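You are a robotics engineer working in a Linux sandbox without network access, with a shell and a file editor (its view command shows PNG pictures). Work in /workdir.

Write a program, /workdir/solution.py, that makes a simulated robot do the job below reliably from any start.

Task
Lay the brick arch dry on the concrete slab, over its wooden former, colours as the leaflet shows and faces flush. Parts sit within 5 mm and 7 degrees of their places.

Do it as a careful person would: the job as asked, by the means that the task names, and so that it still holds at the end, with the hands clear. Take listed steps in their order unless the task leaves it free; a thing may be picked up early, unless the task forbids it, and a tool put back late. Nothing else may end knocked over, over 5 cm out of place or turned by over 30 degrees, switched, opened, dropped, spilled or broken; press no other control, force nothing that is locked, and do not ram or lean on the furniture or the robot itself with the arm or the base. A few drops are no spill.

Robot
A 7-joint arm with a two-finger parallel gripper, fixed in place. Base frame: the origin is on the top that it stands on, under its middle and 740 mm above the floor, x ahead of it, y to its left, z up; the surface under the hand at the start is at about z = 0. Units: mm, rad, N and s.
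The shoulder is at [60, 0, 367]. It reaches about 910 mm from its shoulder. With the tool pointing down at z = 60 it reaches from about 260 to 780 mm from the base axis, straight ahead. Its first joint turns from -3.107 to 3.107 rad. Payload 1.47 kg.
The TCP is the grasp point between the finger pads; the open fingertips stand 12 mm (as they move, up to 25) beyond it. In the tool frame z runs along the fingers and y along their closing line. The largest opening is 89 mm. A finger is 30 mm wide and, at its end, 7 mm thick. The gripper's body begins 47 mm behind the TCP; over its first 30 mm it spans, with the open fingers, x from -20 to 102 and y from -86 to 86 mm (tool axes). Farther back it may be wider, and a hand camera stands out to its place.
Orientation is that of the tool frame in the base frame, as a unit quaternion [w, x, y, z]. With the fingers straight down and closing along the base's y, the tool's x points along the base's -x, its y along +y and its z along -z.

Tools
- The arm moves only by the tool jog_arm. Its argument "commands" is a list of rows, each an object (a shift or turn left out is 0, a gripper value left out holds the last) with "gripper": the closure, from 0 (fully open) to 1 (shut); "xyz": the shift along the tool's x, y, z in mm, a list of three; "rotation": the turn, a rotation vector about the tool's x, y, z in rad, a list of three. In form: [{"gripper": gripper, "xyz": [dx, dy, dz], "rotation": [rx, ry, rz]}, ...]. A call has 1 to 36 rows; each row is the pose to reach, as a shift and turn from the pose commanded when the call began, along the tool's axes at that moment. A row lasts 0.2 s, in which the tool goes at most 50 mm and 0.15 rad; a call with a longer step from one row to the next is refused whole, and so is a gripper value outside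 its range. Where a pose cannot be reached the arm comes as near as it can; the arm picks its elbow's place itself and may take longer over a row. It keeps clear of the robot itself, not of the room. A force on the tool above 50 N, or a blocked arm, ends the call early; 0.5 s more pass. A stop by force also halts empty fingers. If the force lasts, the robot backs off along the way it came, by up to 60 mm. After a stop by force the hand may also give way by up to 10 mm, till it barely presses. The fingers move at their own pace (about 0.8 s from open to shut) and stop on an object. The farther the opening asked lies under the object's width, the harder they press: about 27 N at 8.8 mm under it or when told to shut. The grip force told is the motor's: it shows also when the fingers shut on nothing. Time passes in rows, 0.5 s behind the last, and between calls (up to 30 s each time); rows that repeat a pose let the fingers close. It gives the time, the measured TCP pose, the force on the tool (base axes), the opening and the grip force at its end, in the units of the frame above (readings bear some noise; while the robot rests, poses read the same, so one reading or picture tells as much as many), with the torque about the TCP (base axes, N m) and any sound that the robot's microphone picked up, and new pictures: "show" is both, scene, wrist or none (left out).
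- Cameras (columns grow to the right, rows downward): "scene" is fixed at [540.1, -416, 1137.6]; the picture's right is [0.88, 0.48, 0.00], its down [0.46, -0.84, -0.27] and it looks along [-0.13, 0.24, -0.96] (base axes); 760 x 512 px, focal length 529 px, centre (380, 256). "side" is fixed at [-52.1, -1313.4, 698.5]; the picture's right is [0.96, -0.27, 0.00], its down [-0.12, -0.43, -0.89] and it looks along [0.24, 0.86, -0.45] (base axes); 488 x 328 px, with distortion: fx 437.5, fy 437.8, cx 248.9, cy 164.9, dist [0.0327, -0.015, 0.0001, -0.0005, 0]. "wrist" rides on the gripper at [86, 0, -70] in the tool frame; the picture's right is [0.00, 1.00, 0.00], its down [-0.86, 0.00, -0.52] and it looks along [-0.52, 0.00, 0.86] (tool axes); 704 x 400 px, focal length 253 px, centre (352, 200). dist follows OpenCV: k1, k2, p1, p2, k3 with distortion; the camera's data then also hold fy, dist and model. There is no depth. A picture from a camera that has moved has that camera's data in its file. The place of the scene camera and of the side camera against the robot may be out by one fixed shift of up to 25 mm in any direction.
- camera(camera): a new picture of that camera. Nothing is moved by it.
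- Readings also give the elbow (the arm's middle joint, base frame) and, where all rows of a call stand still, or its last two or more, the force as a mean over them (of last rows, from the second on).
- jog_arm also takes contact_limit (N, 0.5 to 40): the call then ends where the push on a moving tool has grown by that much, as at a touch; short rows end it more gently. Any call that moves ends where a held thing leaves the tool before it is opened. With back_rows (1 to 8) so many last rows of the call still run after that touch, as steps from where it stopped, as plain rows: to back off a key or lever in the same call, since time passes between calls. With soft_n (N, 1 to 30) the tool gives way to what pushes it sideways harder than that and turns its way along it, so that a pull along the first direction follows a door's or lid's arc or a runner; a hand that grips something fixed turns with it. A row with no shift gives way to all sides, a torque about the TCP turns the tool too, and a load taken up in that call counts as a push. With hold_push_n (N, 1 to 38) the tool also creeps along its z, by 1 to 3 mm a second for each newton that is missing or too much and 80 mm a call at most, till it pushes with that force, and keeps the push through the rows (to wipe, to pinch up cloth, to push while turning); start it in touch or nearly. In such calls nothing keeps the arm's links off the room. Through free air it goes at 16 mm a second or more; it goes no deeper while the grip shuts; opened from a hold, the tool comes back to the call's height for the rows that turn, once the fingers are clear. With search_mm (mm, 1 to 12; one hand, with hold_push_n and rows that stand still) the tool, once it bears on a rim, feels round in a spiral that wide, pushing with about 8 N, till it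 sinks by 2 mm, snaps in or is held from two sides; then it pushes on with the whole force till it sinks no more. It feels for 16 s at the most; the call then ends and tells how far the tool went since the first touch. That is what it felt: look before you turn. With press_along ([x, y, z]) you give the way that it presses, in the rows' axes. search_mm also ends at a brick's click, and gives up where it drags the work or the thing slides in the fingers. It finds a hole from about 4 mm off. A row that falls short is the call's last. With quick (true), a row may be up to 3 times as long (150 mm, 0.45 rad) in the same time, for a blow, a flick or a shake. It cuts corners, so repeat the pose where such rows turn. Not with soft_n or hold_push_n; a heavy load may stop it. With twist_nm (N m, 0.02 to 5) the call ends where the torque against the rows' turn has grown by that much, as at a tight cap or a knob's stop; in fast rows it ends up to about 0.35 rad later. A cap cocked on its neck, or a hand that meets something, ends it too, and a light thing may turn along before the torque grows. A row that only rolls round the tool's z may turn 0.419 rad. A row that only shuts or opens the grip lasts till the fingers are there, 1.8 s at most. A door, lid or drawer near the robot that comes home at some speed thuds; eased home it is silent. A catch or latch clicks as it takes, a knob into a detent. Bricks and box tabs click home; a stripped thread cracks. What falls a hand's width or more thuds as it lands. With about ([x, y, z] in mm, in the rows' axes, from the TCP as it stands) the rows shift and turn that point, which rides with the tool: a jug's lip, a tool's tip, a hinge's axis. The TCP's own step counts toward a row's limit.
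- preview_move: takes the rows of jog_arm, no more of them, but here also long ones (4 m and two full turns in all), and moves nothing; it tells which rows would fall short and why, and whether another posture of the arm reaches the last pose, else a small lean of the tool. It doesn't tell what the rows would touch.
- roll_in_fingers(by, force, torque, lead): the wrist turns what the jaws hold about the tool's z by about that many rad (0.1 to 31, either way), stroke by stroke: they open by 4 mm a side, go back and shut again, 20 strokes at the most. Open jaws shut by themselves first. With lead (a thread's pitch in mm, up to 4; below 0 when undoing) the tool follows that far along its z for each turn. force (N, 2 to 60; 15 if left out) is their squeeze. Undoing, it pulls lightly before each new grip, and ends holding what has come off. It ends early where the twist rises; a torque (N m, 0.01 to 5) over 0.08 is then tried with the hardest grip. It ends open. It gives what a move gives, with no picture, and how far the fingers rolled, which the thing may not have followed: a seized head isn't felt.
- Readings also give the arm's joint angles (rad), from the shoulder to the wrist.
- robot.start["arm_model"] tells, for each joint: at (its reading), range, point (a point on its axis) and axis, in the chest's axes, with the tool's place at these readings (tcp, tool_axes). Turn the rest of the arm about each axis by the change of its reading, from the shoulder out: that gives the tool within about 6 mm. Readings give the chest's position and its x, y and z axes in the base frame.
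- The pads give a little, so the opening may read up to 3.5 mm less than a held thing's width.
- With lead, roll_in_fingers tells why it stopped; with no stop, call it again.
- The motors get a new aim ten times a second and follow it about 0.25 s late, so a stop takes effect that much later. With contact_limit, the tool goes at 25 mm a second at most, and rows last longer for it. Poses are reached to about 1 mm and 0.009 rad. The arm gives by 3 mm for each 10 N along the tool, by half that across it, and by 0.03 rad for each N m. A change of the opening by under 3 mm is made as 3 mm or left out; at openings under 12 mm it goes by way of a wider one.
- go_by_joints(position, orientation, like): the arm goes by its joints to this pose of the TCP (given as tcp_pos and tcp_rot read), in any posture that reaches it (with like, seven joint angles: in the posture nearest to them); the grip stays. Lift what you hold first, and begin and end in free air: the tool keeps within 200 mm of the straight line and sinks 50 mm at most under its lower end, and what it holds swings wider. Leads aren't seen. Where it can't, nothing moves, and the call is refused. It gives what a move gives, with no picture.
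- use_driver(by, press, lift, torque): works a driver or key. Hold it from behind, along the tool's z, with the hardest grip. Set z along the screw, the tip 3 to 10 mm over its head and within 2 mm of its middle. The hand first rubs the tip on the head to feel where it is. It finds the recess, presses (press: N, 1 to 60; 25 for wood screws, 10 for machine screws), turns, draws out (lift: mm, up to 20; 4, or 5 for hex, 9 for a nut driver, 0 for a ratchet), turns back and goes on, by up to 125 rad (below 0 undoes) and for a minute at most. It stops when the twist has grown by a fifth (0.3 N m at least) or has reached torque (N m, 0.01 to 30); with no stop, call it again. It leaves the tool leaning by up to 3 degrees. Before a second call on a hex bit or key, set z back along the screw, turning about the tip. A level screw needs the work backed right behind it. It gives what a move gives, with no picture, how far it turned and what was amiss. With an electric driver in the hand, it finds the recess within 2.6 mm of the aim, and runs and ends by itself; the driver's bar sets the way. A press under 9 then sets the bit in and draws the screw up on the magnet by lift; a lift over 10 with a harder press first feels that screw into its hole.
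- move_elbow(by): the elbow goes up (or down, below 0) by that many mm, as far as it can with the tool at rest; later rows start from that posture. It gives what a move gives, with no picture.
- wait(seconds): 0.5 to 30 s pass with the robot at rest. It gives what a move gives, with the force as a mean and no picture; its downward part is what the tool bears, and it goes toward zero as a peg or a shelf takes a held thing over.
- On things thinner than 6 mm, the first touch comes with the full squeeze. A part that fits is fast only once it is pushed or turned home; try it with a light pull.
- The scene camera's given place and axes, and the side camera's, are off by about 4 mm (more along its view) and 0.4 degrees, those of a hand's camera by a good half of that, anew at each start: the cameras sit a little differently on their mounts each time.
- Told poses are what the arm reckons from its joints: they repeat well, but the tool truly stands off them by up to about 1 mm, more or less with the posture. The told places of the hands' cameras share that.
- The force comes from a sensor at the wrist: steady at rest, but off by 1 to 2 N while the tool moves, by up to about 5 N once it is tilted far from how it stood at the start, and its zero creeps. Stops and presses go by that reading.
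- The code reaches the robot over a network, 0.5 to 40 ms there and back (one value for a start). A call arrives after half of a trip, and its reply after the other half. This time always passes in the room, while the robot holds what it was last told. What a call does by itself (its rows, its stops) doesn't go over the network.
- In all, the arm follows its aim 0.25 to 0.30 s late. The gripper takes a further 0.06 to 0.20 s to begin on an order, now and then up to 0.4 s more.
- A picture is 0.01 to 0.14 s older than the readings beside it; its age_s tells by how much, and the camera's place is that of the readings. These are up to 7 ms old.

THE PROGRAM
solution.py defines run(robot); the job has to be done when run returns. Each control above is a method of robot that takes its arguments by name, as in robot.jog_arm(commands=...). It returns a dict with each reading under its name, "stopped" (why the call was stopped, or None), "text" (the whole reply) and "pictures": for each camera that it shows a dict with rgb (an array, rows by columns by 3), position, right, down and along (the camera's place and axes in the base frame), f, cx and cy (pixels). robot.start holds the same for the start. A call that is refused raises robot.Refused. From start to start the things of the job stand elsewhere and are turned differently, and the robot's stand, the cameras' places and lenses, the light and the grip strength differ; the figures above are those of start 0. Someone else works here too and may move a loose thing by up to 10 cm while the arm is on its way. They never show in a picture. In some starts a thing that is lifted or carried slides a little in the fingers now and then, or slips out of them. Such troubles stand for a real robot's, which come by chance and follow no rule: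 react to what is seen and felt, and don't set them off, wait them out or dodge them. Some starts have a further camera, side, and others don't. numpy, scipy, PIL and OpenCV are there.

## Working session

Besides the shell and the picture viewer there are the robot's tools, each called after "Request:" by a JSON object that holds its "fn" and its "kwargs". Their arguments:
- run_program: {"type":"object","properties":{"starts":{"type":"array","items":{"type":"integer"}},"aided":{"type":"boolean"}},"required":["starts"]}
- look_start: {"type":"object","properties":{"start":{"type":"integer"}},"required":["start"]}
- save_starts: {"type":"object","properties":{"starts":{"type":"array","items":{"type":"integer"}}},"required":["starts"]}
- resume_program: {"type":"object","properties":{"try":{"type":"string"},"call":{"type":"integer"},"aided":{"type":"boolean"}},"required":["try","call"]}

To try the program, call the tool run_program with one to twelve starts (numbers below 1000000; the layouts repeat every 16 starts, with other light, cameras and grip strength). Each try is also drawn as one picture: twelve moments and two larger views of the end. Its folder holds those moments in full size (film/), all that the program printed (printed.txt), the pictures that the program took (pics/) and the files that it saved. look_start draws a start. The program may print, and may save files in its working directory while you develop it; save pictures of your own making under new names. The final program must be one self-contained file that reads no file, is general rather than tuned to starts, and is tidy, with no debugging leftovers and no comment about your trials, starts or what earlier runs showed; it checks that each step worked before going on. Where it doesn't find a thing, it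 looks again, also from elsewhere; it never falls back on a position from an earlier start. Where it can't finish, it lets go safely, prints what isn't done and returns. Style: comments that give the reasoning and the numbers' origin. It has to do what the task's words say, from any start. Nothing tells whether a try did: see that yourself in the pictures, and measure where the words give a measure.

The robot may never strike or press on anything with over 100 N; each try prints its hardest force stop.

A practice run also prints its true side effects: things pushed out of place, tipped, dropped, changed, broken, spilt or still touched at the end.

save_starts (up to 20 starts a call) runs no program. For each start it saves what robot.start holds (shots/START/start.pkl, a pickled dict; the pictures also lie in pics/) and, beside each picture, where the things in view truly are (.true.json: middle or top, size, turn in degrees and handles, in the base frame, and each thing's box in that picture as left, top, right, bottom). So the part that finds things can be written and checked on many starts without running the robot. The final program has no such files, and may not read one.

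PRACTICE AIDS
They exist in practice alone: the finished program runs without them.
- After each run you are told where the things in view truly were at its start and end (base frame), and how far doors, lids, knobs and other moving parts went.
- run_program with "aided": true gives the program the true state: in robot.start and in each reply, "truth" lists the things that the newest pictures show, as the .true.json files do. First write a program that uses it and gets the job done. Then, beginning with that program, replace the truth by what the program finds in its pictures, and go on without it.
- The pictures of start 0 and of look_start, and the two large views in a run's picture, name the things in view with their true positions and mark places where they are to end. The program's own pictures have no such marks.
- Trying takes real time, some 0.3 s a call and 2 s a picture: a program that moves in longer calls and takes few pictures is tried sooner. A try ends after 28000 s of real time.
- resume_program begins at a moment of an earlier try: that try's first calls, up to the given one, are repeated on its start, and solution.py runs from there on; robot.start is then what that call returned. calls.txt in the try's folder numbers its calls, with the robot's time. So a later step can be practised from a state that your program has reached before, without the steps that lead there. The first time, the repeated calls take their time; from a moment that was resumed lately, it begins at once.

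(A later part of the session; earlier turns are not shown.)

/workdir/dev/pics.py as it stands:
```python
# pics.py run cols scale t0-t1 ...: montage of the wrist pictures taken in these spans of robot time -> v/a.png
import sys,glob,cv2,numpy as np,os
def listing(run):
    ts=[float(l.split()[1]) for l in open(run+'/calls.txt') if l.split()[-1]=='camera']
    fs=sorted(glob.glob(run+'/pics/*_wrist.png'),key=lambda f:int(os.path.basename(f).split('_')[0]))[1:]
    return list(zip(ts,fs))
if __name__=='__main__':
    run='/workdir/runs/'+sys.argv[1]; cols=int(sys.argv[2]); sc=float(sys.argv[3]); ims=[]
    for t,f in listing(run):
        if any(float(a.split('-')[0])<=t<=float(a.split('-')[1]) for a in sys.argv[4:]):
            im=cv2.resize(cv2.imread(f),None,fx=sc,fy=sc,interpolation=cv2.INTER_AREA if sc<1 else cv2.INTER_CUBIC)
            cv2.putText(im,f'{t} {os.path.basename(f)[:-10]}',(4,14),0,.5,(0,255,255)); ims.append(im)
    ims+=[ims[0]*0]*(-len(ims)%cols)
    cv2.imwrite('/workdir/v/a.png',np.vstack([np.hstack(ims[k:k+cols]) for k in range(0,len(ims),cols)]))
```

```bash
cd /workdir && cat src/p0_head.py src/p2_parts.py
```

```text
"""Lay a dry brick arch on the slab, over its wooden former.

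The wrist camera tours the table, and the kit's shapes are matched to its pictures. The parts then
go to their seats in the leaflet's order. Each is measured before it is gripped, in the fingers and
after it is let go; what has been moved, has slipped out or sits badly is found and laid again.

Units are mm, rad and N. A pose is a 4 x 4 matrix, in the base frame unless said otherwise.
"""
import contextlib
import copy
import functools
import itertools

import cv2
import numpy as np
from scipy.spatial import ConvexHull
from scipy.spatial.transform import Rotation

DEG = np.pi / 180
X, Y, Z = np.eye(3)


# ---------------------------------------------------------------------------------------------
# Poses and solids
# ---------------------------------------------------------------------------------------------

def pose(position=(0, 0, 0), turn=(0, 0, 0)):
    """The pose with this origin and this rotation vector."""
    T = np.eye(4)
    T[:3, :3] = cv2.Rodrigues(np.array(turn, float))[0]
    T[:3, 3] = position
    return T


def frame(origin, x, y, z):
    """The pose with these axes, which rounding may have left a little out of square."""
    left, _, right = np.linalg.svd(np.column_stack([x, y, z]))
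    T = np.eye(4)
    T[:3, :3], T[:3, 3] = left @ right, origin
    return T


def inverse(T):
    back = np.eye(4)
    back[:3, :3], back[:3, 3] = T[:3, :3].T, -T[:3, 3] @ T[:3, :3]
    return back


def place(T, points):
    return np.asarray(points, float) @ T[:3, :3].T + T[:3, 3]


def shifted(T, shift):
    """T moved along the base's axes."""
    return pose(shift) @ T


def turn_of(T):
    return Rotation.from_matrix(T[:3, :3]).as_rotvec()


def apart(A, B):
    """Distance and angle between two poses."""
    cosine = (np.sum(A[:3, :3] * B[:3, :3]) - 1) / 2
    return np.linalg.norm(A[:3, 3] - B[:3, 3]), np.arccos(np.clip(cosine, -1, 1))


def unit(v):
    return v / (np.linalg.norm(v, axis=-1, keepdims=True) + 1e-12)


class Prism:
    """A convex outline in x and z, drawn out along y from y0 to y1."""

    def __init__(self, outline, y0, y1):
        outline = np.array(outline, float)
        self.outline = outline = outline[ConvexHull(outline).vertices]
        n = len(outline)
        self.corners = np.array([(x, y, z) for y in (y0, y1) for x, z in outline])
        step = unit(np.roll(outline, -1, 0) - outline)
        self.normals = np.vstack([np.c_[step[:, 1], np.zeros(n), -step[:, 0]], -Y, Y])
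        self.offsets = (self.corners @ self.normals.T).max(0)
        # Each edge: its two corners, then its two faces.
        self.edges = np.array([edge for i in range(n) for edge in (
            (i, (i + 1) % n, i, n), (n + (i + 1) % n, n + i, i, n + 1),
            (n + i, i, i, (i - 1) % n))])
        self.middle = self.corners.mean(0)
        self.radius = np.linalg.norm(self.corners - self.middle, axis=1).max()

    def distance(self, points):
        """Distance from the nearest face's plane: below 0 inside, never above the true one."""
        return (points @ self.normals.T - self.offsets).max(-1)

    def hides(self, eye, points, grow):
        """Which points lie behind this solid, grown by so many mm, as seen from the eye."""
        room = self.offsets + grow - self.normals @ eye
        rate = (points - eye) @ self.normals.T
        at = room / np.where(abs(rate) < 1e-9, 1e-9, rate)
        enter = np.where(rate < -1e-9, at, 0).max(1)
        leave = np.where(rate >= -1e-9, at, 1).min(1)
        return np.maximum(enter, 0) < np.minimum(leave, 1)

    def skin(self, spacing):
        """Points on all faces, edges and corners."""
        def line(a, b):
            return np.linspace(a, b, int(np.ceil(np.linalg.norm(b - a) / spacing)) + 1)
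        y0, y1 = self.corners[[0, -1], 1]
        rim = np.vstack([line(a, b)[:-1]
                         for a, b in zip(self.outline, np.roll(self.outline, -1, 0))])
        grid = np.array(list(itertools.product(*map(line, rim.min(0), rim.max(0)))))
        grid = grid[(grid @ self.normals[:-2, ::2].T - self.offsets[:-2]).max(1) < -1]
        return np.array([(x, y, z) for y in line(y0, y1) for x, z in rim]
                        + [(x, y, z) for y in (y0, y1) for x, z in grid])


def box(x0, x1, y0, y1, z0, z1):
    return Prism([(x0, z0), (x1, z0), (x1, z1), (x0, z1)], y0, y1)


# ---------------------------------------------------------------------------------------------
# The parts and the arch
# ---------------------------------------------------------------------------------------------

TABLE, GREY, BEIGE, RED, UNSEEN = range(5)
COLOUR_NAMES = {GREY: "grey", BEIGE: "beige", RED: "red"}


class Kind:
    """A shape, with the ways it may rest and the half turns that leave it the same.

    The solids are what pictures are matched with; bulk only hides things and is in the way.
    Leanings are further ways to be found lying, in which it is never set down. Each hold is a
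    solid, a point in it and the axis along which the fingers may close there.
    """

    def __init__(self, name, solids, downs=(), half_turns=(Z,), bulk=(), lines=(), centre=None,
                 holds=None, leanings=()):
        self.name, self.solids, self.lines = name, solids, lines
        self.holds = holds or [(solids[0], solids[0].middle, axis) for axis in (X, Y, Z)]
        self.body = [*solids, *bulk]
        self.corners = np.vstack([s.corners for s in solids])
        self.centre = solids[0].middle if centre is None else np.array(centre, float)
        self.radius = np.linalg.norm(self.corners - self.centre, axis=1).max()
        self.extent = max(np.linalg.norm(s.corners - self.centre, axis=1).max() for s in self.body)
        self.symmetries = [np.eye(4)] + [pose(turn=axis * np.pi) for axis in half_turns]
        self.stances = [self.resting_on(unit(np.array(down, float))) for down in downs]
        self.leanings = [self.resting_on(unit(np.array(down, float))) for down in leanings]

    def skin(self):
        return np.vstack([solid.skin(10) for solid in self.solids])

    def resting_on(self, down):
        """The pose with that direction downward, on z = 0, with the centre over the origin."""
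        axis = np.cross(down, -Z)
        T = pose(turn=(unit(axis) if axis.any() else Y) * np.arccos(-down[2]))
        return shifted(T, -np.r_[place(T, self.centre)[:2], place(T, self.corners)[:, 2].min()])


class Thing:
    def __init__(self, kind, colour, T):
        self.kind, self.colour, self.T = kind, colour, T

    def __str__(self):
        return self.kind.name if self.kind is FORMER else (
            f"{COLOUR_NAMES[self.colour]} {self.kind.name}")

    @property
    def centre(self):
        return place(self.T, self.kind.centre)

    def at(self, T):
        return Thing(self.kind, self.colour, T)

    def distance(self, points):
        local = place(inverse(self.T), points)
        return np.min([s.distance(local) for s in self.kind.body], 0)

    def hides(self, eye, points, grow):
        back = inverse(self.T)
        eye, points = place(back, eye), place(back, points)
        return np.any([s.hides(eye, points, grow) for s in self.kind.body], 0)

    def settled(self, floor=0.0):
        """The thing in the nearest of its stances, on a floor of that height."""
        stance = max((stance @ S for S in self.kind.symmetries for stance in self.kind.stances),
                     key=lambda stance: stance[2, :3] @ self.T[2, :3])
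        yaw = (self.T[:3, :3] @ stance[:3, :3].T)[:2, :2]
        heading = np.arctan2(yaw[1, 0] - yaw[0, 1], np.trace(yaw))
        return self.at(pose([*self.centre[:2], floor], Z * heading) @ stance)

    def error_to(self, goal):
        """How far it is off the goal, in mm and rad, whichever way round it lies."""
        turn = min(apart(self.T @ S, goal)[1] for S in self.kind.symmetries)
        return np.array([np.linalg.norm(self.centre - place(goal, self.kind.centre)), turn])


# Sizes of the kit, measured in pictures. Nine wedges of 20 degrees make a half ring, 85 mm in
# radius to their inner faces, on two piers of three straight bricks.
HALF_WEDGE = 10 * DEG
INNER_RADIUS, WEDGE_LENGTH, KEY_LENGTH, COURSE, DEPTH = 85.0, 66.0, 84.0, 30.0, 50.0
SPRINGING = 3 * COURSE
PIER_MIDDLE = 120.3
SLAB_THICKNESS = 20.0


def wedge_kind(name, length, slimmer):
    """A wedge: z runs from its narrow end to its wide one, y through the arch.

    slimmer is how far, in pictures, each flank falls short of the ideal shape at the wide end.
    """
    narrow, wide = np.tan(HALF_WEDGE) * (INNER_RADIUS + np.array([0, length])) - (0.1, slimmer)
    outline = [(side * x, z * length / 2) for side in (1, -1) for x, z in ((narrow, -1), (wide, 1))]
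    flank = (np.cos(HALF_WEDGE), 0, -np.sin(HALF_WEDGE))
    return Kind(name, [Prism(outline, -DEPTH / 2, DEPTH / 2)], downs=[-Z, flank, Z, Y],
                centre=(0, 0, length / 6 * (wide - narrow) / (wide + narrow)))


def former_kind():
    """A half disc of nine facets on two legs; the origin is between the feet."""
    angles = 2 * HALF_WEDGE * np.arange(10)
    disc = Prism(np.c_[86.0 * np.cos(angles), SPRINGING + 86.0 * np.sin(angles)], -22, 22)
    legs = [box(x - 15, x + 15, -22, 22, 0, SPRINGING) for x in (-54, 54)]
    facets = [np.array([np.cos(a), 0, np.sin(a)]) for a in angles[1:] - HALF_WEDGE]
    holds = [(disc, SPRINGING * Z + 58 * facet, Y) for facet in facets]
    holds += [(leg, (leg.middle[0], 0, z), X) for leg in legs for z in (45, 60)]
    # It may have fallen on something, with its crown or its feet raised, or rolled on to a facet.
    fallen = [(0, np.sin(a * DEG), -np.cos(a * DEG)) for a in (58, 73, 106)] + facets[:5]
    return Kind("wooden former", [disc, *legs], downs=[-Z, Y], leanings=fallen,
                centre=(0, 0, 103), holds=holds)


def slab_kind():
    """The origin is the middle of the top, on which a line is drawn round each pier's place."""
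    lines = []
    for side in (1, -1):
        c = [(side * (PIER_MIDDLE + x), y, 0) for x, y in
             ((-34.6, -25.5), (34.6, -25.5), (34.6, 25.5), (-34.6, 25.5))]
        lines += zip(c, c[1:] + c[:1])
    sockets = [box(x - 20, x + 20, -27, 27, 0, 17) for x in (-54, 54)]
    lugs = box(-204, 204, -13, 13, -SLAB_THICKNESS, -11)
    return Kind("slab", [box(-180, 180, -60, 60, -SLAB_THICKNESS, 0)], downs=[-Z],
                bulk=[*sockets, lugs], lines=np.array(lines))


def leaflet_kind():
    """A board of 420 by 300 mm that leans back by 30 degrees, toward +x, on a ribbed foot."""
    board = Prism([(0, 5.6), (152.7, 263.8), (155.3, 262.3), (2.6, 4.1)], -210, 210)
    foot = Prism([(0, 0), (150, 255), (195, 0)], -210, 210)
    kind = Kind("leaflet", [board], half_turns=(), bulk=[foot], centre=(30, 0, 50))
    kind.stances = [pose([-30, 0, 0])]
    return kind


STRAIGHT = Kind("straight brick", [box(-34, 34, -DEPTH / 2, DEPTH / 2, -COURSE / 2, COURSE / 2)],
                downs=[-Z, Y, X], half_turns=(X, Y, Z))
WEDGE = wedge_kind("wedge brick", WEDGE_LENGTH, 0.1)
KEYSTONE = wedge_kind("keystone", KEY_LENGTH, 0.6)
FORMER, SLAB, LEAFLET = former_kind(), slab_kind(), leaflet_kind()
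SLAB_WITH_FORMER = Kind("slab", SLAB.solids + FORMER.solids, bulk=SLAB.body[1:], lines=SLAB.lines)
PART_KINDS = [STRAIGHT, WEDGE, KEYSTONE, FORMER]
SORTS = [(BEIGE, [FORMER]), (RED, [STRAIGHT, WEDGE]), (BEIGE, [STRAIGHT, WEDGE]),
         (GREY, [KEYSTONE])]

# The robot's own plate with its turntable, the flange and its plugs; its column and its mast.
STAND = Thing(Kind("stand", [box(-138, 138, -131, 216, 66, 101)], bulk=[
    box(-125, 125, -52, 52, 0, 66), box(-52, 52, -125, 125, 0, 66), box(-90, 90, -90, 90, 0, 66),
    box(-5, 125, -65, 65, 101, 112), box(-40, 10, -30, 30, 101, 150)]), GREY, np.eye(4))
COLUMN = Thing(Kind("column", [
    box(8, 112, -52, 52, 112, 430), box(-130, -66, 128, 192, 101, 1200)]), GREY, np.eye(4))

# The leaflet's steps 3 to 9, two bricks each, from the slab upward.
COURSE_COLOURS = [RED, BEIGE, RED, BEIGE, RED, BEIGE, RED]

# The task allows 5 mm and 7 degrees; the rest is left for the camera's error.
GOOD_FIT = np.array([3.8, 5.5 * DEG])


class Seat(Thing):
    """Where a part is to end, and the way by which it leaves there without rubbing."""

    def __init__(self, kind, colour, T, way_out):
        super().__init__(kind, colour, T)
        self.way_out = unit(np.array(way_out, float))

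    def suits(self, part):
        return part.kind is self.kind and part.colour == self.colour


def arch_seats(slab):
    """The seats in the leaflet's order: the former, both sides course by course, the keystone."""
    def ring(angle, length):
        return pose(Z * SPRINGING, Y * (np.pi / 2 - angle)) @ pose(Z * (INNER_RADIUS + length / 2))

    seats = [Seat(FORMER, BEIGE, slab, Z)]
    for course, colour in enumerate(COURSE_COLOURS):
        for half in (slab, slab @ pose(turn=Z * np.pi)):
            if course < 3:      # slightly from outside, past the former's widest point
                T = half @ pose([PIER_MIDDLE, 0, COURSE * (course + 0.5)])
                seats.append(Seat(STRAIGHT, colour, T, T[:3, :3] @ (0.3, 0, 1)))
            else:               # between the former and the brick below
                T = half @ ring((2 * course - 5) * HALF_WEDGE, WEDGE_LENGTH)
                seats.append(Seat(WEDGE, colour, T, T[:3, :3] @ (-1, 0, 0.8)))
    return seats + [Seat(KEYSTONE, GREY, slab @ ring(np.pi / 2, KEY_LENGTH), Z)]


def hand_at(tool, opening):
    """The gripper as a thing, from the told measures and from pictures of it.

    First come the two fingers and their links, which are 55 mm long, so that the tips advance as
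    they close; then the body, the camera on its bracket, and the block across from the camera.
    """
    half, tip = opening / 2, fingertip(opening)
    blade = np.array([(0, 0), (7, 0), (15, -10), (16, -50), (0, -50)]) + (half, tip)
    link = [*np.array([(2, -41), (15, -41)]) + (half, tip), (54 + 0.72 * half, -44),
            (54 + 0.72 * half, -62), (52, -90), (14, -90), (14, -74)]
    solids = [Prism(np.array(outline) * [side, 1], -width, width)
              for outline, width in ((blade, 15), (link, 19)) for side in (1, -1)]
    solids += [box(-53, 53, -23, 23, -80, -45), box(-53, 53, -36, 36, -150, -80),
               box(-15, 15, -108, -72, -100, -58), box(-8, 8, -90, -36, -126, -88),
               box(-15, 15, 36, 57, -118, -81)]
    # Prisms are drawn out along y, so this frame's x is the closing line.
    return Thing(Kind("hand", solids), GREY, tool @ pose(turn=Z * np.pi / 2))


def fingertip(opening):
    """How far the fingertips stand beyond the TCP: 12 mm when open, 25 mm at most."""
    return np.sqrt(55.0 ** 2 - (35.5 - (FULL_OPENING - opening) / 2) ** 2) - 30.0
```

```bash
cd /workdir && cat src/p7_work.py
```

```text
# ---------------------------------------------------------------------------------------------
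# Building
# ---------------------------------------------------------------------------------------------

class Mason:
    """Brings the parts to their seats one by one, and puts right what goes wrong on the way.

    In motion the force reads 1 to 2 N off, so 4 N is the lightest touch that can be felt for at a
    crawl, and 6 to 8 N at the 25 mm/s of a guarded move. Opening by 14 mm frees both pads.
    """

    def __init__(self, arm, site):
        self.arm, self.site = arm, site
        self.barred = []        # poses of the tool at which taking or laying has just failed
        self.shunned = []       # places on the table where the held part could not be set down
        self.width = 0.0        # of what is held
        self.stuck = False      # whether all has been looked at again since the last good move

    def laid(self):
        """For each seat, the part that sits well in it and on well laid ones; else None."""
        parts = []
        for k, seat in enumerate(self.site.seats):
            below = parts[-2:] if seat.kind is KEYSTONE else parts[max(k - 2, 0):][:1]
            parts.append(self.site.filling(seat) if all(below) else None)
        return parts

    def build(self):
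        """Do whatever is most pressing, till a last look all round shows the arch whole."""
        site = self.site
        searches, lost, checked = 0, 0, False
        for _ in range(110):        # some 20 moves lay the arch; the rest is for mishaps
            if _time.time() > T0 + 4500: raise Trouble('DEV time limit')  #DEV
            laid = self.laid()
            seat = None if all(laid) else site.seats[laid.index(None)]
            lacking = seat and not any(seat.suits(p) and p not in laid for p in site.parts)
            if site.held:
                self.unload()
            elif site.arch_in_doubt or not (seat or checked):
                self.arm.set_opening(FULL_OPENING)
                site.inspect_arch()
                checked = True
            elif not seat:
                return
            elif len(site.missing()) > lost or lacking:
                searches = searches + 1 if len(site.missing()) <= lost else 0
                if searches > 2:
                    raise Trouble(f"a {seat} is nowhere to be seen")
                self.arm.set_opening(FULL_OPENING)
                site.recover(self.arm.tool[:3, 3], searches * 10 * DEG)
                lost = len(site.missing())
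            else:
                checked, lost = False, len(site.missing())
                self.work_toward(seat, laid)
        raise Trouble("too many attempts have failed")

    def work_toward(self, seat, laid):
        """Make one move. If none is left, try the failed grasps again, then look at all afresh."""
        try:
            part, (_, grasp, goal) = self.choose(seat, laid)
        except Trouble:
            if self.barred:
                return self.barred.clear()
            if self.stuck:
                raise
            print("No move is left, so all is looked at again.")
            self.stuck = True
            self.arm.set_opening(FULL_OPENING)
            return self.site.survey_again()
        log('MOVE', sum(map(bool, self.laid())), str(part), part.centre, '->', goal.centre, 'cost', _, 'w', grasp.width, 'lean', round(np.arccos(-.99999 * (part.T @ grasp.T)[2, 2]) / DEG), round(np.arccos(-.99999 * (goal.T @ grasp.T)[2, 2]) / DEG), 'real', _time.time() % 10000)  #DEV
        dump(self.site, f'state{self.arm.time:.0f}.pkl')  #DEV
        if self.has_way(part, grasp, goal) and self.pick(part, grasp):
            if self.put(goal):
                self.barred, self.stuck = [], False
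            elif self.site.held:    # another grip gives another posture and another view there
                self.barred.append(goal.T @ grasp.T)

    def choose(self, seat, laid):
        """The next part to move, with its grasp and where it goes."""
        site = self.site
        things = site.obstacles
        spare = [part for part in site.parts if part not in laid]
        empty = [s for s, part in zip(site.seats, laid) if not part]
        astray = [part for part in spare
                  if min(s.distance(place(part.T, part.kind.skin)).min() for s in empty) < 4]

        def first(parts, plan):
            return next(((part, move) for part in parts if (move := plan(part))), None)

        def places(part, shunned=()):
            return resting_places(part, [*things, *shunned], site.table, part.kind.stances)

        def aside(part, shunned=()):
            here = part.at(part.T)      # a new place has to be clear of the old one
            return any_move(part, places(part, [here, *shunned]), things, self.barred)

        def turn(part):
            return move_to_turn(part, seat, things, site.table, self.barred)

        def make_room(parts, seats, limit=np.inf):
            blockers, hands = self.in_the_way(parts, seats, spare, limit)
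            return first(blockers, lambda part: aside(part, hands))

        def take_down(part):
            """If the arch alone shuts the part in: its near side, then the far one, the former."""
            arch = list(filter(None, laid))
            bare = [thing for thing in things if thing not in site.parts]
            if (not arch or any_move(part, places(part), bare + arch, ())
                    or not any_move(part, places(part), bare, ())):
                return None
            near = [brick for brick in arch[1:] if site.same_side(brick, part)]
            return first((near or arch)[-1:], aside)

        # What lies where the arch is to be goes first, from the top down.
        if astray:
            choice = first(sorted(astray, key=lambda part: -part.centre[2]), aside)
            for part in astray:
                choice = choice or make_room([part], places(part))
            if not choice:
                raise Trouble(f"a {astray[0]} lies in the way and cannot be taken")
            return choice
        # So does what the finished arch would shut in; far out, it may bar the forearm's way.
        finished = [site.wall, *site.fixtures, *site.seats]
        cornered = [part for part in spare if not can_take(part, finished)]
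        choice = first(cornered, lambda part: best_move(
            part, [seat] * seat.suits(part), things, self.barred, EASY) or aside(part))
        for part in cornered:
            choice = choice or make_room([part], places(part)) or take_down(part)
        if choice:
            return choice

        suited = [part for part in spare if seat.suits(part)]
        best, cost = None, np.inf
        for near in (True, False):
            # From the far side a part is carried over the whole arch, so it must be much easier.
            limit = cost - 0.8 * (cost < EASY)
            for part in suited:
                if site.same_side(part, seat) == near and (
                        move := best_move(part, [seat], things, self.barred, min(cost, limit))):
                    best, cost = (part, move), move[0]
        if cost < EASY:
            return best
        choice = make_room(suited, [seat], EASY) or first(
            suited, lambda part: move_to_regrip(part, seat, things, site.table, self.barred))
        if choice and choice[1][0] + 0.3 < cost:
            return choice
        choice = best or make_room(suited, [seat])
        for part in suited:
            choice = (choice or make_room([part], places(part)) or first([part], turn)
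                      or first([part], aside))
        if not choice:
            raise Trouble(f"there is no way to bring a {seat}")
        return choice

    def in_the_way(self, parts, seats, spare, limit):
        """The loose parts that keep one of these parts from being taken to one of the seats.

        With them come the shapes of the hand that need the room.
        """
        fixed = [thing for thing in self.site.obstacles if thing not in spare]
        for part in parts:
            move = best_move(part, seats, fixed, self.barred, limit)
            if move:
                _, grasp, end = move

                def hinders(other):
                    it = Obstacles([other], table=False)
                    return min(*pick_gap(part, grasp, way_off(part), it, it),
                               *put_gap(end, inverse(grasp.T), grasp.width, it)) < 5

                return ([other for other in spare if other is not part and hinders(other)],
                        [hand_at(T, grasp.opening) for T in (grasp.on(part), end.T @ grasp.T)])
        return [], []

    def has_way(self, part, grasp, seat):
        """Whether there is a way to carry the part from where it is to its seat."""
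        lifted, offer = shifted(grasp.on(part), way_off(part)[-1]), offered(seat) @ grasp.T
        rest = [thing for thing in self.site.obstacles if thing is not part]
        load = part.at(inverse(grasp.T))
        if route(lifted, None, offer, grasp.width, load, rest, self.site.table):
            return True
        log('  no way')  #DEV
        self.barred.append(grasp.on(part))
        return False

    def pick(self, part, grasp):
        """Look at the part from just above, grip it and lift it; False if it is not held."""
        arm, site = self.arm, self.site
        arm.set_opening(grasp.opening)
        tool = grasp.on(part)
        self.barred.append(tool)        # till the move has succeeded
        if not site.go_to(tool @ pose(-Z * HOVER), [tool, shifted(tool, way_off(part)[-1])]):
            return self.back_away()
        site.remeasure(part, site.look())
        rest = [thing for thing in site.obstacles if thing is not part]
        gaps = pick_gap(part, grasp, way_off(part), Obstacles(rest), Obstacles([*rest, part]))
        if part not in site.parts or least(gaps, 1.5) < 0:
            return False
        tool = grasp.on(part)
        if not (arm.line(tool @ pose(-Z * (HOVER - 15))) and arm.line(tool, contact_limit=8)):
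            return self.back_away()
        arm.grip(grasp.width - 14)      # 9 mm under the width gives the full squeeze
        if grasp.skew: log('  SKEW', grasp.skew / DEG, grasp.width, arm.opening)  #DEV
        # The opening may read up to 3.5 mm under the width.
        if not -5 < arm.opening - grasp.width < 3 + SKEW_WIDENING * abs(grasp.skew):
            arm.grip(grasp.opening)
            return self.back_away()
        self.barred.pop()
        site.parts.remove(part)
        if site.on_slab(part):
            print(f"The {part} is taken off the slab.")
            site.arch_in_doubt = True       # what lay under it may have shifted too
        site.held = part.at(inverse(arm.tool) @ grasp.squared(part, arm.opening))
        self.width, self.shunned = arm.opening, []
        for shift in way_off(part):
            if not arm.line(shifted(tool, shift), 15):
                break
        return self.still_holding()

    def back_away(self):
        """Something was not where it was thought to be: get clear and look again."""
        log('  MISHAP', self.arm.stopped)  #DEV
        print("A grasp has come to nothing.")
        self.site.arch_in_doubt |= self.site.floor(self.arm.tool[None, :3, 3])[0] > 0
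        self.site.withdraw()
        self.site.update(self.site.look())
        return False

    def still_holding(self):
        """When the part has slipped out, the fingers close to the opening that was asked for."""
        site = self.site
        if "left" in (self.arm.stopped or "") or "held" in (self.arm.stopped or ""):
            self.arm.follow([self.arm.aim])
        if site.held and self.arm.opening < self.arm.wanted + 5:
            log('  DROPPED', site.in_hand.centre)  #DEV
            print(f"The {site.held} has slipped out of the fingers.")
            site.arch_in_doubt |= site.slab.distance(site.in_hand.centre * [1, 1, 0]) < 120
            site.held = None
            site.withdraw()
        return site.held is not None

    def put(self, seat):
        """Set the held part down in a seat and let go; False if that did not come about."""
        arm, site = self.arm, self.site
        in_arch = site.on_slab(seat)
        earlier = None      # how the part sat in the fingers on its last way down
        for _ in range(5):
            offer, end = (T @ inverse(site.held.T) for T in (offered(seat), seat.T))
            arrived = site.go_over(offer, [end, end @ pose(-Z * HOVER)])
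            if not (self.still_holding() and arrived):
                return False
            view = site.look()
            # Shade at the seat can look like a slide. If so, the earlier pose still fits up here.
            misled = earlier is not None and site.merit_held(earlier, view) > 0.7
            if misled:
                site.held = earlier
                log('  MISLED')  #DEV
            known = site.measure_held(view)
            site.update(view)
            # Well laid neighbours may seem to reach into the seat; they are felt for instead.
            laid, skin = self.laid(), place(seat.T, seat.kind.skin)
            free = all(part.distance(skin).min() > -3.5 for part in site.parts if part not in laid)
            room = least(put_gap(seat, site.held.T, self.width, Obstacles(site.obstacles)), 1)
            if not (free and room > 0) or in_arch and (site.arch_in_doubt or not known):
                log('  cannot put', known, free, room)  #DEV
                return False
            if np.greater(apart(end, seat.T @ inverse(site.held.T)), (6, 5 * DEG)).any():
                continue        # it has slid so far that the way down is another
            earlier = site.held
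            outcome = self.lower(seat, misled) if in_arch else self.set_down(seat)
            log('  outcome', outcome)  #DEV
            if outcome == "seated":
                self.let_go(in_arch)
                return True
            if outcome == "dropped":
                return False
            if in_arch and outcome == "blocked":
                print(f"The {site.held} has touched something short of its seat.")
                site.arch_in_doubt = True
            arm.line(shifted(arm.aim, OFFER * seat.way_out), 10, contact_limit=15)
            if not self.still_holding() or outcome == "blocked":
                return False
        return False

    def lower(self, seat, misled):
        """Bring the held part into its seat, by sight and then by feel; says how that ended.

        Where the pictures at this seat have misled, a slide is looked for only after a touch.
        """
        arm, site = self.arm, self.site
        drift = np.eye(4)

        def tool_at(gap):
            return shifted(drift @ seat.T, gap * seat.way_out) @ inverse(site.held.T)

        for gap in (OFFER, 6):
            arrived = arm.line(tool_at(gap), contact_limit=6)
            if not self.still_holding():
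                return "dropped"
            if not arrived:
                break
            view, free_force = site.look(), arm.force
            if not misled and site.has_slid(view):
                return "slid"
            drift = site.drift(view)
        if not arrived and gap == OFFER:    # only the former has no neighbours to have shifted
            return "slid" if seat.kind is FORMER and site.has_slid(site.look()) else "blocked"
        # The last of the way at 5 mm/s, for the arm stops a quarter of a second late. A part that
        # touches early is riding on a neighbour, and is eased the way that it is pushed. On the
        # flat rims of its sockets the former feels no such push, so it is tried to either side.
        for aside in (3, -6, 9, -12, 0):
            if apart(arm.tool, tool_at(0))[0] > 3.5:
                arm.line(tool_at(2.5), 2, contact_limit=4)
            if not arm.stopped or apart(arm.tool, tool_at(0))[0] < 3.5:
                arm.line(tool_at(0), 1, contact_limit=4)
            if not self.still_holding():
                return "dropped"
            log('  at', place(inverse(site.slab.T), site.in_hand.centre) - place(inverse(site.slab.T), seat.centre), site.in_hand.error_to(seat.T)[1] / DEG, 'F', arm.force - free_force)  #DEV
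            # The seat and the pose in the fingers may be off by 2.8 mm. A former that hangs askew
            # stops sooner; at 8 mm both its feet are in their sockets, and it rights itself there.
            short = apart(arm.tool, tool_at(0))[0]
            if short < (8 if seat.kind is FORMER else 2.8):
                return "seated"
            push = np.cross(seat.way_out, np.cross(arm.force - free_force, seat.way_out))
            ease = 0.7 * unit(push) * (np.linalg.norm(push) > 0.5)
            if seat.kind is FORMER and short > 15:
                ease = ease + aside * seat.T[:3, 0]
            drift = shifted(drift, ease)
            freed = shifted(arm.aim, 3 * seat.way_out)
            arm.follow([freed, shifted(freed, ease)])
            if site.has_slid(site.look()):
                return "slid"
        return "blocked"

    def set_down(self, seat):
        """Lower the held part by feel till it rests on the table; says how that ended.

        However it may sit in the fingers, it touches less than 45 mm before it should.
        """
        arm, site = self.arm, self.site
        end = seat.T @ inverse(site.held.T)
        spare = min(Obstacles(site.obstacles).hand_gap(end, self.width) - 1, 25)
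        if all(arm.line(shifted(end, gap * Z), contact_limit=6) for gap in (OFFER, 8)):
            arm.line(shifted(end, -spare * Z), 2, contact_limit=4)
        touched, short = arm.stopped, arm.tool[2, 3] - end[2, 3]
        if not self.still_holding():
            return "dropped"
        log('  set down', short, arm.force, bool(touched))  #DEV
        return "seated" if short < (45 if touched else 3) else "blocked"

    def let_go(self, on_arch):
        """Open, back away and see how the part has come to rest."""
        arm, site = self.arm, self.site
        part, site.held = site.in_hand, None
        site.parts.append(part)
        arm.grip(self.width + 14)
        arm.line(arm.aim @ pose(-Z * HOVER), 20)
        view = site.look()
        site.remeasure(part, view)
        if on_arch:
            part.T = inverse(site.drift(view)) @ part.T
            site.arch_in_doubt |= part not in self.laid()
            site.queried.clear()
        elif part in site.parts and not site.settled(part):     # it has nothing to lean on there
            site.forget(part)
            site.find_parts([view])
        log('  LAID', [(k, place(inverse(site.slab.T), part.centre) - place(inverse(site.slab.T), s.centre), round(part.error_to(s.T)[1] / DEG, 1)) for k, s in enumerate(site.seats) if part.error_to(s.T)[0] < 15])  #DEV

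    def unload(self):
        """Set a part that could not be laid down on a free spot of the table."""
        site = self.site
        if Obstacles(site.obstacles).gap(place(site.in_hand.T, site.held.kind.skin)) < 30:
            site.withdraw()
        if not self.still_holding():
            return
        site.measure_held(site.look())
        others, held = Obstacles(site.obstacles), site.held
        places = [Seat(s.kind, s.colour, s.T @ S, Z) for S in held.kind.symmetries
                  for s in resting_places(site.in_hand, site.obstacles + self.shunned, site.table,
                                          held.kind.stances)]
        # The most upright hand first; among equals, the order of the spots' worth stays.
        for seat in sorted(places, key=lambda seat: round((seat.T @ inverse(held.T))[2, 2], 3)):
            if least(put_gap(seat, held.T, self.width, others)) > 0:
                self.shunned.append(seat)
                self.put(seat)
                return
        raise Trouble(f"there is no place to set the {held} down")

    def give_up(self):
        """Leave nothing in the fingers and the hand clear of the work."""
        arm, site = self.arm, self.site
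        with contextlib.suppress(Trouble):
            for _ in range(3):
                if site.held:
                    self.unload()
        if site.held:       # straight down till it rests on something
            arm.line(shifted(arm.aim, -Z * arm.aim[2, 3]), contact_limit=5)
            arm.grip(self.width + 14)
            site.held = None
        if site.wall and Obstacles(site.obstacles).hand_gap(arm.aim, arm.opening) < 40:
            site.withdraw()


def run(robot):
    arm = Arm(robot)
    site = Site(arm)
    mason = Mason(arm, site)
    log('start', _time.time() % 10000)  #DEV
    try:
        site.survey()
        dump(site, 'world.pkl')  #DEV
        mason.build()
        print("The arch is laid.")
    except (Trouble, robot.Refused) as why:
        dump(site, 'last.pkl')  #DEV
        print(f"Stopped: {why}.")
        with contextlib.suppress(robot.Refused):
            mason.give_up()
        left = [str(seat) for seat, part in zip(site.seats, mason.laid()) if not part]
        print("Not laid:", ", ".join(left) or "nothing, but the last check was not made")
    log('end', _time.time() % 10000, _time.process_time())  #DEV
```

```bash
cd /workdir && cat dev/t60.py dev/t46.py dev/t32.py; ls runs/043_start1696 runs/043_start1696/pics | head -30; ls runs/043_start1696/pics | tail -12; tail -30 runs/043_start1696/log.txt
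```

```text
import sys; sys.path.insert(0,'/workdir/dev'); from t46 import *
np.set_printoptions(precision=2,suppress=True)
def surveyed2(run,n):
    L=listing('/workdir/runs/'+run); site,at=surveyed(run,n-5,5); views=site.views_of([pic(f,88.8) for t,f in L[:n]])
    site.find_parts(views); flat=[p for p in site.parts if site.settled(p)]
    site.correction=calibrate(views,[site.slab,*flat],site.visible,site.correction); site.seats=arch_seats(site.slab.T); return site,at
if __name__=='__main__':
    site,at=surveyed2('042_start1712',17); print(site.slab.T[:3,3],site.correction[:3,3])
    pickle.dump((site.table,site.balance,site.correction,site.slab.T,site.fixtures[2].T),open('/workdir/v/s1712.pkl','wb'))
    for ts,n in (((811.5,813.1,816.3,819.7,821.0,824.5),16),((684.7,687.2,690.5,693.6,695.5,699.0),15)):
        site.parts=[Thing(s.kind,s.colour,s.T) for s in site.seats[:n]]; views=[at(t,88.8) for t in ts]
        for v in views: v.camera=inverse(site.drift(v))@v.camera
        for k,part in enumerate(site.parts[:9]):
            others=[o for o in site.visible if o is not part]
            slid=fit_edges(part,views,others,ON_BED if k<7 else ON_FLANK,part.T@pose(part.kind.centre),reaches=(5,3,2,1.5,1))
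            j=site.judged(part,views)
            print(k,str(part),part.centre,'shares',colour_shares(part,views,others),'m0',round(merit(part,views,others),2),'slid',(inverse(part.T)@slid.T)[:3,3],round(merit(slid,views,others),2),'judged',j and j.error_to(part.T)/[1,DEG])
# replay of a FINAL run's measurements from its pictures
import sys,json; sys.path.insert(0,'/workdir/dev'); from t32 import *
from pics import listing
def pic(f,opening):
    d=json.load(open(f[:-4]+'.json')); d={k:np.array(v) if isinstance(v,list) else v for k,v in d.items()}
    return dict(d,rgb=cv2.imread(f)[:,:,::-1].copy(),opening=opening)
def surveyed(run,n_tour,n_round):
    L=listing('/workdir/runs/'+run); site=Site(None); P=[pic(f,88.8) for t,f in L[:n_tour+n_round]]
    views=site.find_table(P[:n_tour],site.views_of)
    leaflet=search(views,site.fixtures,site.table,[LEAFLET],GREY,site.floor,[GREY,BEIGE,RED])[0]
    slab=search(views,site.fixtures+[leaflet],site.table,[SLAB],GREY,site.floor)[0]
    site.fixtures+=[leaflet,slab]; views+=site.views_of(P[n_tour:]); slab.T=fit_lengthwise(slab,X,views,[leaflet]).T
    site.correction=calibrate(views,[slab],site.fixtures,site.correction); site.slab,site.seats=slab,arch_seats(slab.T)
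    at=lambda t,o: site.views_of([pic(min(L,key=lambda p:abs(p[0]-t))[1],o)])[0]
    return site,at
if __name__=='__main__':
    site,at=surveyed('035_start1429',12,5); print('slab',site.slab.T[:3,3],turn_of(site.slab.T))
    S.log=print; k=min((7,8),key=lambda k:site.seats[k].centre[0]); seat=site.seats[k]; print('seat',k,seat.centre)
    site.parts=[Thing(s.kind,s.colour,s.T) for s in site.seats[:9]]
    for dz in (0,1,2):
        part=site.parts[k]; part.T=shifted(seat.T,dz*seat.way_out); v=at(438.9,64); seen,m=site.refit(part,[v]); part.T=inverse(site.drift(v))@seen.T
        print('in seat frame',(inverse(seat.T)@part.T)[:3,3],turn_of(inverse(seat.T)@part.T)/DEG,'error',part.error_to(seat.T)/[1,DEG],'gap to next seat',Obstacles([part]).gap(place(site.seats[k+2].T,WEDGE.skin)))
# top views of the 16 layouts with the planned carries (offline); usage: t32.py module first last
import sys,importlib,pickle,numpy as np,cv2,time
sys.path.insert(0,'/workdir/dev'); S=importlib.import_module(sys.argv[1]); S.log=lambda *a:None
globals().update({k:v for k,v in vars(S).items() if not k.startswith('__')})
RUNS={0: '025_start912', 1: '025_start913', 2: '025_start914', 3: '025_start915', 4: '021_start708', 5: '021_start709', 10: '021_start714', 11: '019_start619', 12: '025_start908', 13: '021_start717', 14: '019_start622', 15: '021_start719', 6: '019_start614', 7: '021_start711', 8: '025_start904', 9: '015_start217'}
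KINDS=[STRAIGHT,WEDGE,KEYSTONE,FORMER,SLAB,LEAFLET]
COSTS=[]
def world(run):
    table,w=pickle.load(open('/workdir/runs/'+run+'/world.pkl','rb'))
    things=[Thing(KINDS[k],c,T) for k,c,T in w]
    site=Site(None); site.table=table; site.wall=wall_behind(table)
    site.slab=[t for t in things if t.kind is SLAB][0]; site.seats=arch_seats(site.slab.T)
    site.fixtures+=[t for t in things if t.kind in KINDS[4:]]; site.parts=[t for t in things if t.kind in KINDS[:4]]
    return site
def moves(k):
    "the planned moves of a layout, cached: (things, part, grasp, end) as plain arrays"
    f=f'/workdir/v/moves{k}.pkl'
    try: return pickle.load(open(f,'rb'))
    except FileNotFoundError: pass
    site=world(RUNS[k]); m=Mason(None,site); out=[]
    for _ in range(40):
        laid=m.laid()
        if all(laid): break
        part,(c,g,end)=m.choose(site.seats[laid.index(None)],laid)
        rest=[t for t in site.obstacles if t is not part]
        start=shifted(g.on(part),way_off(part)[-1]); goal=offered(end)@g.T
        if not route(start,None,goal,g.width,part.at(inverse(g.T)),rest,site.table): m.barred.append(g.on(part)); continue
        COSTS.append(round(float(c),1)); out.append(([(KINDS.index(t.kind),t.colour,t.T) for t in rest if t.kind in KINDS],KINDS.index(part.kind),inverse(g.T),g.width,start,goal))
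        m.barred.clear(); part.T=end.T if site.on_slab(end) else part.at(end.T).settled().T
    pickle.dump((site.table,out),open(f,'wb')); return site.table,out
if __name__=='__main__':
    for k in range(int(sys.argv[2]),int(sys.argv[3])): t=time.time(); print(k,len(moves(k)[1]),round(time.time()-t),*COSTS,flush=True); COSTS.clear()
runs/043_start1696:
calls.txt
film
film.png
log.txt
pics
printed.txt
solution.py
state135.pkl
state172.pkl
state206.pkl
state239.pkl
state275.pkl
state314.pkl
state349.pkl
state384.pkl
state415.pkl
state446.pkl
state478.pkl
state515.pkl
state551.pkl
state585.pkl
state621.pkl
state65.pkl
world.pkl

runs/043_start1696/pics:
000_scene.json
000_scene.png
000_side.json
529_wrist.json
529_wrist.png
531_wrist.json
531_wrist.png
533_wrist.json
533_wrist.png
535_wrist.json
535_wrist.png
536_scene.json
536_scene.png
537_wrist.json
537_wrist.png
  at [0.23 0.44 0.48] 0.51 F [ 0.4 -0.1  0.9]
  outcome seated
    jog 648.6 1 [364.4 -67.5 254.4] err [ 0.09 -0.22  0.24] 4.49 F [-0.1 -0.6 -0.6] w 64.5 elb 9 
    jog 650.8 8 [363.9 -67.1 334.5] err [-0.64  0.06  0.22] 2.25 F [ 0.  -0.5 -0.8] w 64.5 elb 12 
    jog 651.9 1 [363.9 -67.1 334.5] err [-0.32  0.03  0.11] 1.12 F [-0.1 -0.5 -0.7] w 88.4 elb 12 
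    jog 653.3 4 [423.  -79.8 334.8] err [0.35 0.25 0.36] 0.56 F [ 0.1 -0.6 -0.7] w 88.4 elb 9 
    jog swing 657.0 [434.6 -26.9 335.1] err [ 0.3   0.14 -0.04] 4.03 jerr 0.04 w 88.4 
    jog swing 659.4 [535.1 -97.8 335.7] err [-0.53  0.36  0.04] 5.7 jerr 0.02 w 88.4 
    jog swing 661.0 [416.  -54.5 389. ] err [-0.35  0.21 -0.19] 4.48 jerr 0.01 w 88.4 
    jog swing 663.3 [330.9 -32.5 334.8] err [ 0.31 -0.26  0.05] 3.13 jerr 0.02 w 88.4 
    jog swing 665.0 [396.8 -91.5 380.1] err [ 0.75 -0.55  0.38] 2.19 jerr 0.0 w 88.4 
    jog swing 666.6 [ 488.3 -189.1  335.9] err [ 0.44 -0.01  0.23] 2.53 jerr 0.03 w 88.4 
    jog swing 667.7 [ 397.1 -237.5  335.9] err [-0.07 -0.27  0.24] 3.81 jerr 0.17 w 88.4 
    jog swing 669.6 [ 432.6 -190.3  334.9] err [ 0.12  0.49 -0.23] 3.0 jerr 0.0 w 88.4 
    jog 671.3 6 [ 325.6 -136.7  335. ] err [ 0.   -0.65 -0.11] 4.6 F [ 0.2 -0.8 -0.9] w 88.4 elb 1 
    jog 673.1 6 [ 432.8 -191.3  334.7] err [ 0.45 -0.12 -0.36] 4.16 F [ 0.  -0.7 -0.4] w 88.4 elb 1 
    jog swing 675.3 [ 301.8 -265.4  200.9] err [ 0.19 -0.24 -0.83] 4.99 jerr 0.02 w 88.4 
  VIEW -120 70 -0.6 0.92
    jog swing 676.6 [ 356.5 -227.   196.8] err [0.52 0.02 0.11] 5.95 jerr 0.02 w 88.4 
  VIEW -120 70 0 0.6
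    jog swing 677.5 [ 417.1 -202.1  252. ] err [0.46 0.67 0.2 ] 7.2 jerr 0.03 w 88.4 
  VIEW -60 110 0 0.83
    jog swing 678.4 [ 459.3 -159.9  252.2] err [0.28 0.37 0.42] 5.93 jerr 0.01 w 88.4 
  VIEW 0 110 0 0.62
    jog swing 679.3 [ 501.4 -117.6  251.4] err [ 0.07  0.14 -0.4 ] 2.28 jerr 0.0 w 88.4 
  VIEW 60 110 0 0.44
    jog swing 680.2 [525.6 -56.8 197.3] err [0.3  0.13 0.59] 4.03 jerr 0.0 w 88.4 
  VIEW 120 70 0 0.68
    jog swing 681.3 [563.4  -2.7 201.3] err [ 0.16 -0.25 -0.43] 5.55 jerr 0.01 w 88.4 
  VIEW 120 70 0.6 0.55
```

```bash
cd /workdir && tail -8 runs/043_start1696/printed.txt; grep -h -E "INJECT|slab2" runs/043_start*/log.txt | head -70; cat dev/pics.py; cat runs/043_start1696/pics/535_wrist.json; ls runs/043_start1696/pics | grep -c true
```

```text
    ~~~~~~~~~~~^^
  File "solution.py", line 1971, in build
    site.inspect_arch()
    ~~~~~~~~~~~~~~~~~^^
  File "solution.py", line 2389, in inspect
    pickle.dump((self.table, self.balance, self.correction, self.slab.T, self.fixtures[2].T, {k: {a: b for a, b in p.items()} for k, p in P.items()}, truth), open('set.pkl', 'wb'))
    ^^^^^^
NameError: name 'pickle' is not defined. Did you forget to import 'pickle'?
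slab2 [305.62 110.16  21.35] [0.   0.   1.57] mount [0.38 0.73 2.88] [-1.89 -4.88  1.15] [0.6, -0.0, -0.2, -0.1, -0.2, -0.1, -0.1, -0.3, -0.1, -0.2, -0.1, -0.2, -0.3, 0.1, 0.0, -0.2]
  INJECT 2 [0.   5.72 0.  ] 0.0
  INJECT 4 [ 0.   -4.89  0.  ] 0.0
  INJECT 5 [0. 0. 0.] 10.48
  INJECT 6 [ 0.   -7.65  0.  ] 0.0
  INJECT 10 [0.   0.   9.07] 0.0
  INJECT 12 [0. 9. 0.] 0.0
  INJECT 13 [0.   6.66 0.  ] 0.0
slab2 [364.06 -67.42  21.56] [-0.   -0.    0.79] mount [ 2.74 -2.03 -4.7 ] [0.89 0.72 5.97] [0.9, -0.4, -0.3, -0.3, -0.2, -0.2, -0.1, 0.1, -0.1, -0.4, -0.3, -0.2, -0.4, 0.0, 0.4, -0.0]
  INJECT 3 [10.51 -1.41  0.  ] 0.0
  INJECT 4 [-4.32  0.    0.  ] 0.0
  INJECT 5 [0.   7.47 0.  ] 0.0
  INJECT 6 [6.61 1.26 0.  ] 0.0
  INJECT 7 [0.   5.18 0.  ] 0.0
  INJECT 9 [0.   0.   7.89] 0.0
  INJECT 15 [ 0. -9.  0.] 0.0
slab2 [305.84 208.89  21.37] [-0.    0.    1.57] mount [ 1.6  -0.2  -1.64] [ 3.48  1.   -2.75] [0.8, -0.4, -0.4, 0.1, 0.3, 0.1, -0.2, -0.6, -0.1, -0.3, -0.3, -0.3, 0.2, 0.0, 0.1, -0.4]
  INJECT 1 [-5.02  0.    0.  ] 0.0
  INJECT 3 [-6.07  0.    0.  ] 0.0
  INJECT 11 [ 0.   -5.95  0.  ] 0.0
slab2 [364.7  -66.36  21.65] [-0.    0.   -2.35] mount [1.55 0.18 4.18] [-0.06  0.69  2.65] [0.9, 0.0, 0.2, 0.1, 0.1, 0.0, 0.2, 0.2, 0.2, -0.0, 0.2, 0.1, 0.0, -0.0, -0.1, -0.2]
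  INJECT 4 [-5.4   1.03  0.  ] 0.0
  INJECT 5 [ 7.77 -0.28  0.  ] 0.0
  INJECT 7 [0.   0.   6.21] 0.0
slab2 [305.9  109.76  21.42] [-0.   -0.    1.57] mount [ 0.12 -1.28 -1.34] [-0.72  4.26 -3.74] [0.8, -0.0, -0.1, -0.3, 0.0, 0.1, -0.0, -0.3, -0.3, -0.2, -0.3, -0.3, 0.0, 0.1, 0.1, -0.3]
  INJECT 3 [ 6.33 -0.82  0.  ] 0.0
  INJECT 4 [8.36 0.97 0.  ] 0.0
  INJECT 6 [ 0. -9.  0.] 0.0
  INJECT 10 [0.   0.   4.45] 0.0
slab2 [435.53   4.24  21.58] [-0.   -0.    0.79] mount [0.92 0.4  0.93] [-0.05 -0.51  3.13] [0.9, -0.1, -0.2, -0.2, -0.2, 0.1, -0.1, -0.1, 0.0, -0.2, -0.1, -0.0, 0.1, -0.0, -0.0, 0.1]
  INJECT 1 [-6.91  2.77  0.  ] 0.0
  INJECT 3 [-5.47  0.18  0.  ] 0.0
  INJECT 5 [0.   4.51 0.  ] 0.0
  INJECT 8 [0.   0.   9.08] 0.0
  INJECT 11 [0. 9. 0.] 0.0
slab2 [305.56 210.1   21.62] [ 0.   -0.    1.57] mount [-0.85  0.04  2.22] [-0.12  4.53  1.  ] [0.9, -0.3, -0.2, 0.1, 0.2, 0.1, -0.2, 0.1, 0.2, -0.1, -0.2, -0.2, 0.1, -0.0, 0.1, -0.1]
  INJECT 15 [0. 9. 0.] 0.0
slab2 [305.68 109.16  21.47] [-0.   -0.    1.57] mount [-0.94 -1.63 -0.34] [-2.84 -0.9  -1.5 ] [0.8, -0.2, -0.1, -0.3, 0.1, 0.3, -0.4, -0.2, -0.4, -0.3, -0.3, 0.0, 0.2, 0.1, 0.0, -0.2]
  INJECT 2 [-9.35  0.    0.  ] 0.0
  INJECT 3 [10.92 -1.74  0.  ] 0.0
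  INJECT 4 [-6.04  2.81  0.  ] 0.0
  INJECT 5 [0. 0. 0.] 10.6
  INJECT 11 [ 0.   -4.03  0.  ] 0.0
  INJECT 13 [ 0.   -4.32  0.  ] 0.0
slab2 [435.53   2.82  21.53] [-0.    0.    0.79] mount [-0.9   0.97  5.2 ] [-5.41 -1.76 -2.06] [0.1, 0.3, -0.2, -0.3, -0.2, -0.1, 0.4, 0.1, -0.1, -0.3, -0.2, 0.5, -0.3, 0.2, -0.3]
  INJECT 11 [ 0.   -6.33  0.  ] 0.0
slab2 [435.14   2.79  21.42] [ 0.    0.   -2.36] mount [-0.64 -1.74 -4.08] [3.1  2.77 1.3 ] [0.4, -0.2, -0.1, -0.2, 0.1, 0.1, 0.1, -0.2, 0.1, -0.3, -0.3, -0.1, -0.2, -0.2, -0.2, -0.2]
  INJECT 1 [7.7 0.  0. ] 0.0
  INJECT 2 [0.   6.29 0.  ] 0.0
  INJECT 5 [ 9.36 -2.38  0.  ] 0.0
  INJECT 12 [ 0. -9.  0.] 0.0
  INJECT 13 [ 0.   -6.93  0.  ] 0.0
# pics.py run cols scale t0-t1 ...: montage of the wrist pictures taken in these spans of robot time -> v/a.png
import sys,glob,cv2,numpy as np,os
def listing(run):
    ts=[float(l.split()[1]) for l in open(run+'/calls.txt') if l.split()[-1]=='camera']
    fs=sorted(glob.glob(run+'/pics/*_wrist.png'),key=lambda f:int(os.path.basename(f).split('_')[0]))[1:]
    return list(zip(ts,fs))
if __name__=='__main__':
    run='/workdir/runs/'+sys.argv[1]; cols=int(sys.argv[2]); sc=float(sys.argv[3]); ims=[]
    for t,f in listing(run):
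        if any(float(a.split('-')[0])<=t<=float(a.split('-')[1]) for a in sys.argv[4:]):
            im=cv2.resize(cv2.imread(f),None,fx=sc,fy=sc,interpolation=cv2.INTER_AREA if sc<1 else cv2.INTER_CUBIC)
            cv2.putText(im,f'{t} {os.path.basename(f)[:-10]}',(4,14),0,.5,(0,255,255)); ims.append(im)
    ims+=[ims[0]*0]*(-len(ims)%cols)
    cv2.imwrite('/workdir/v/a.png',np.vstack([np.hstack(ims[k:k+cols]) for k in range(0,len(ims),cols)]))
{"position": [670.8, -22.6, 221.6], "right": [-0.1815, -0.9834, 0.0026], "down": [-0.4931, 0.0933, 0.865], "along": [-0.8509, 0.1557, -0.5018], "f": 252.9, "cx": 352.0, "cy": 200.0, "age_s": 0.099}0
```

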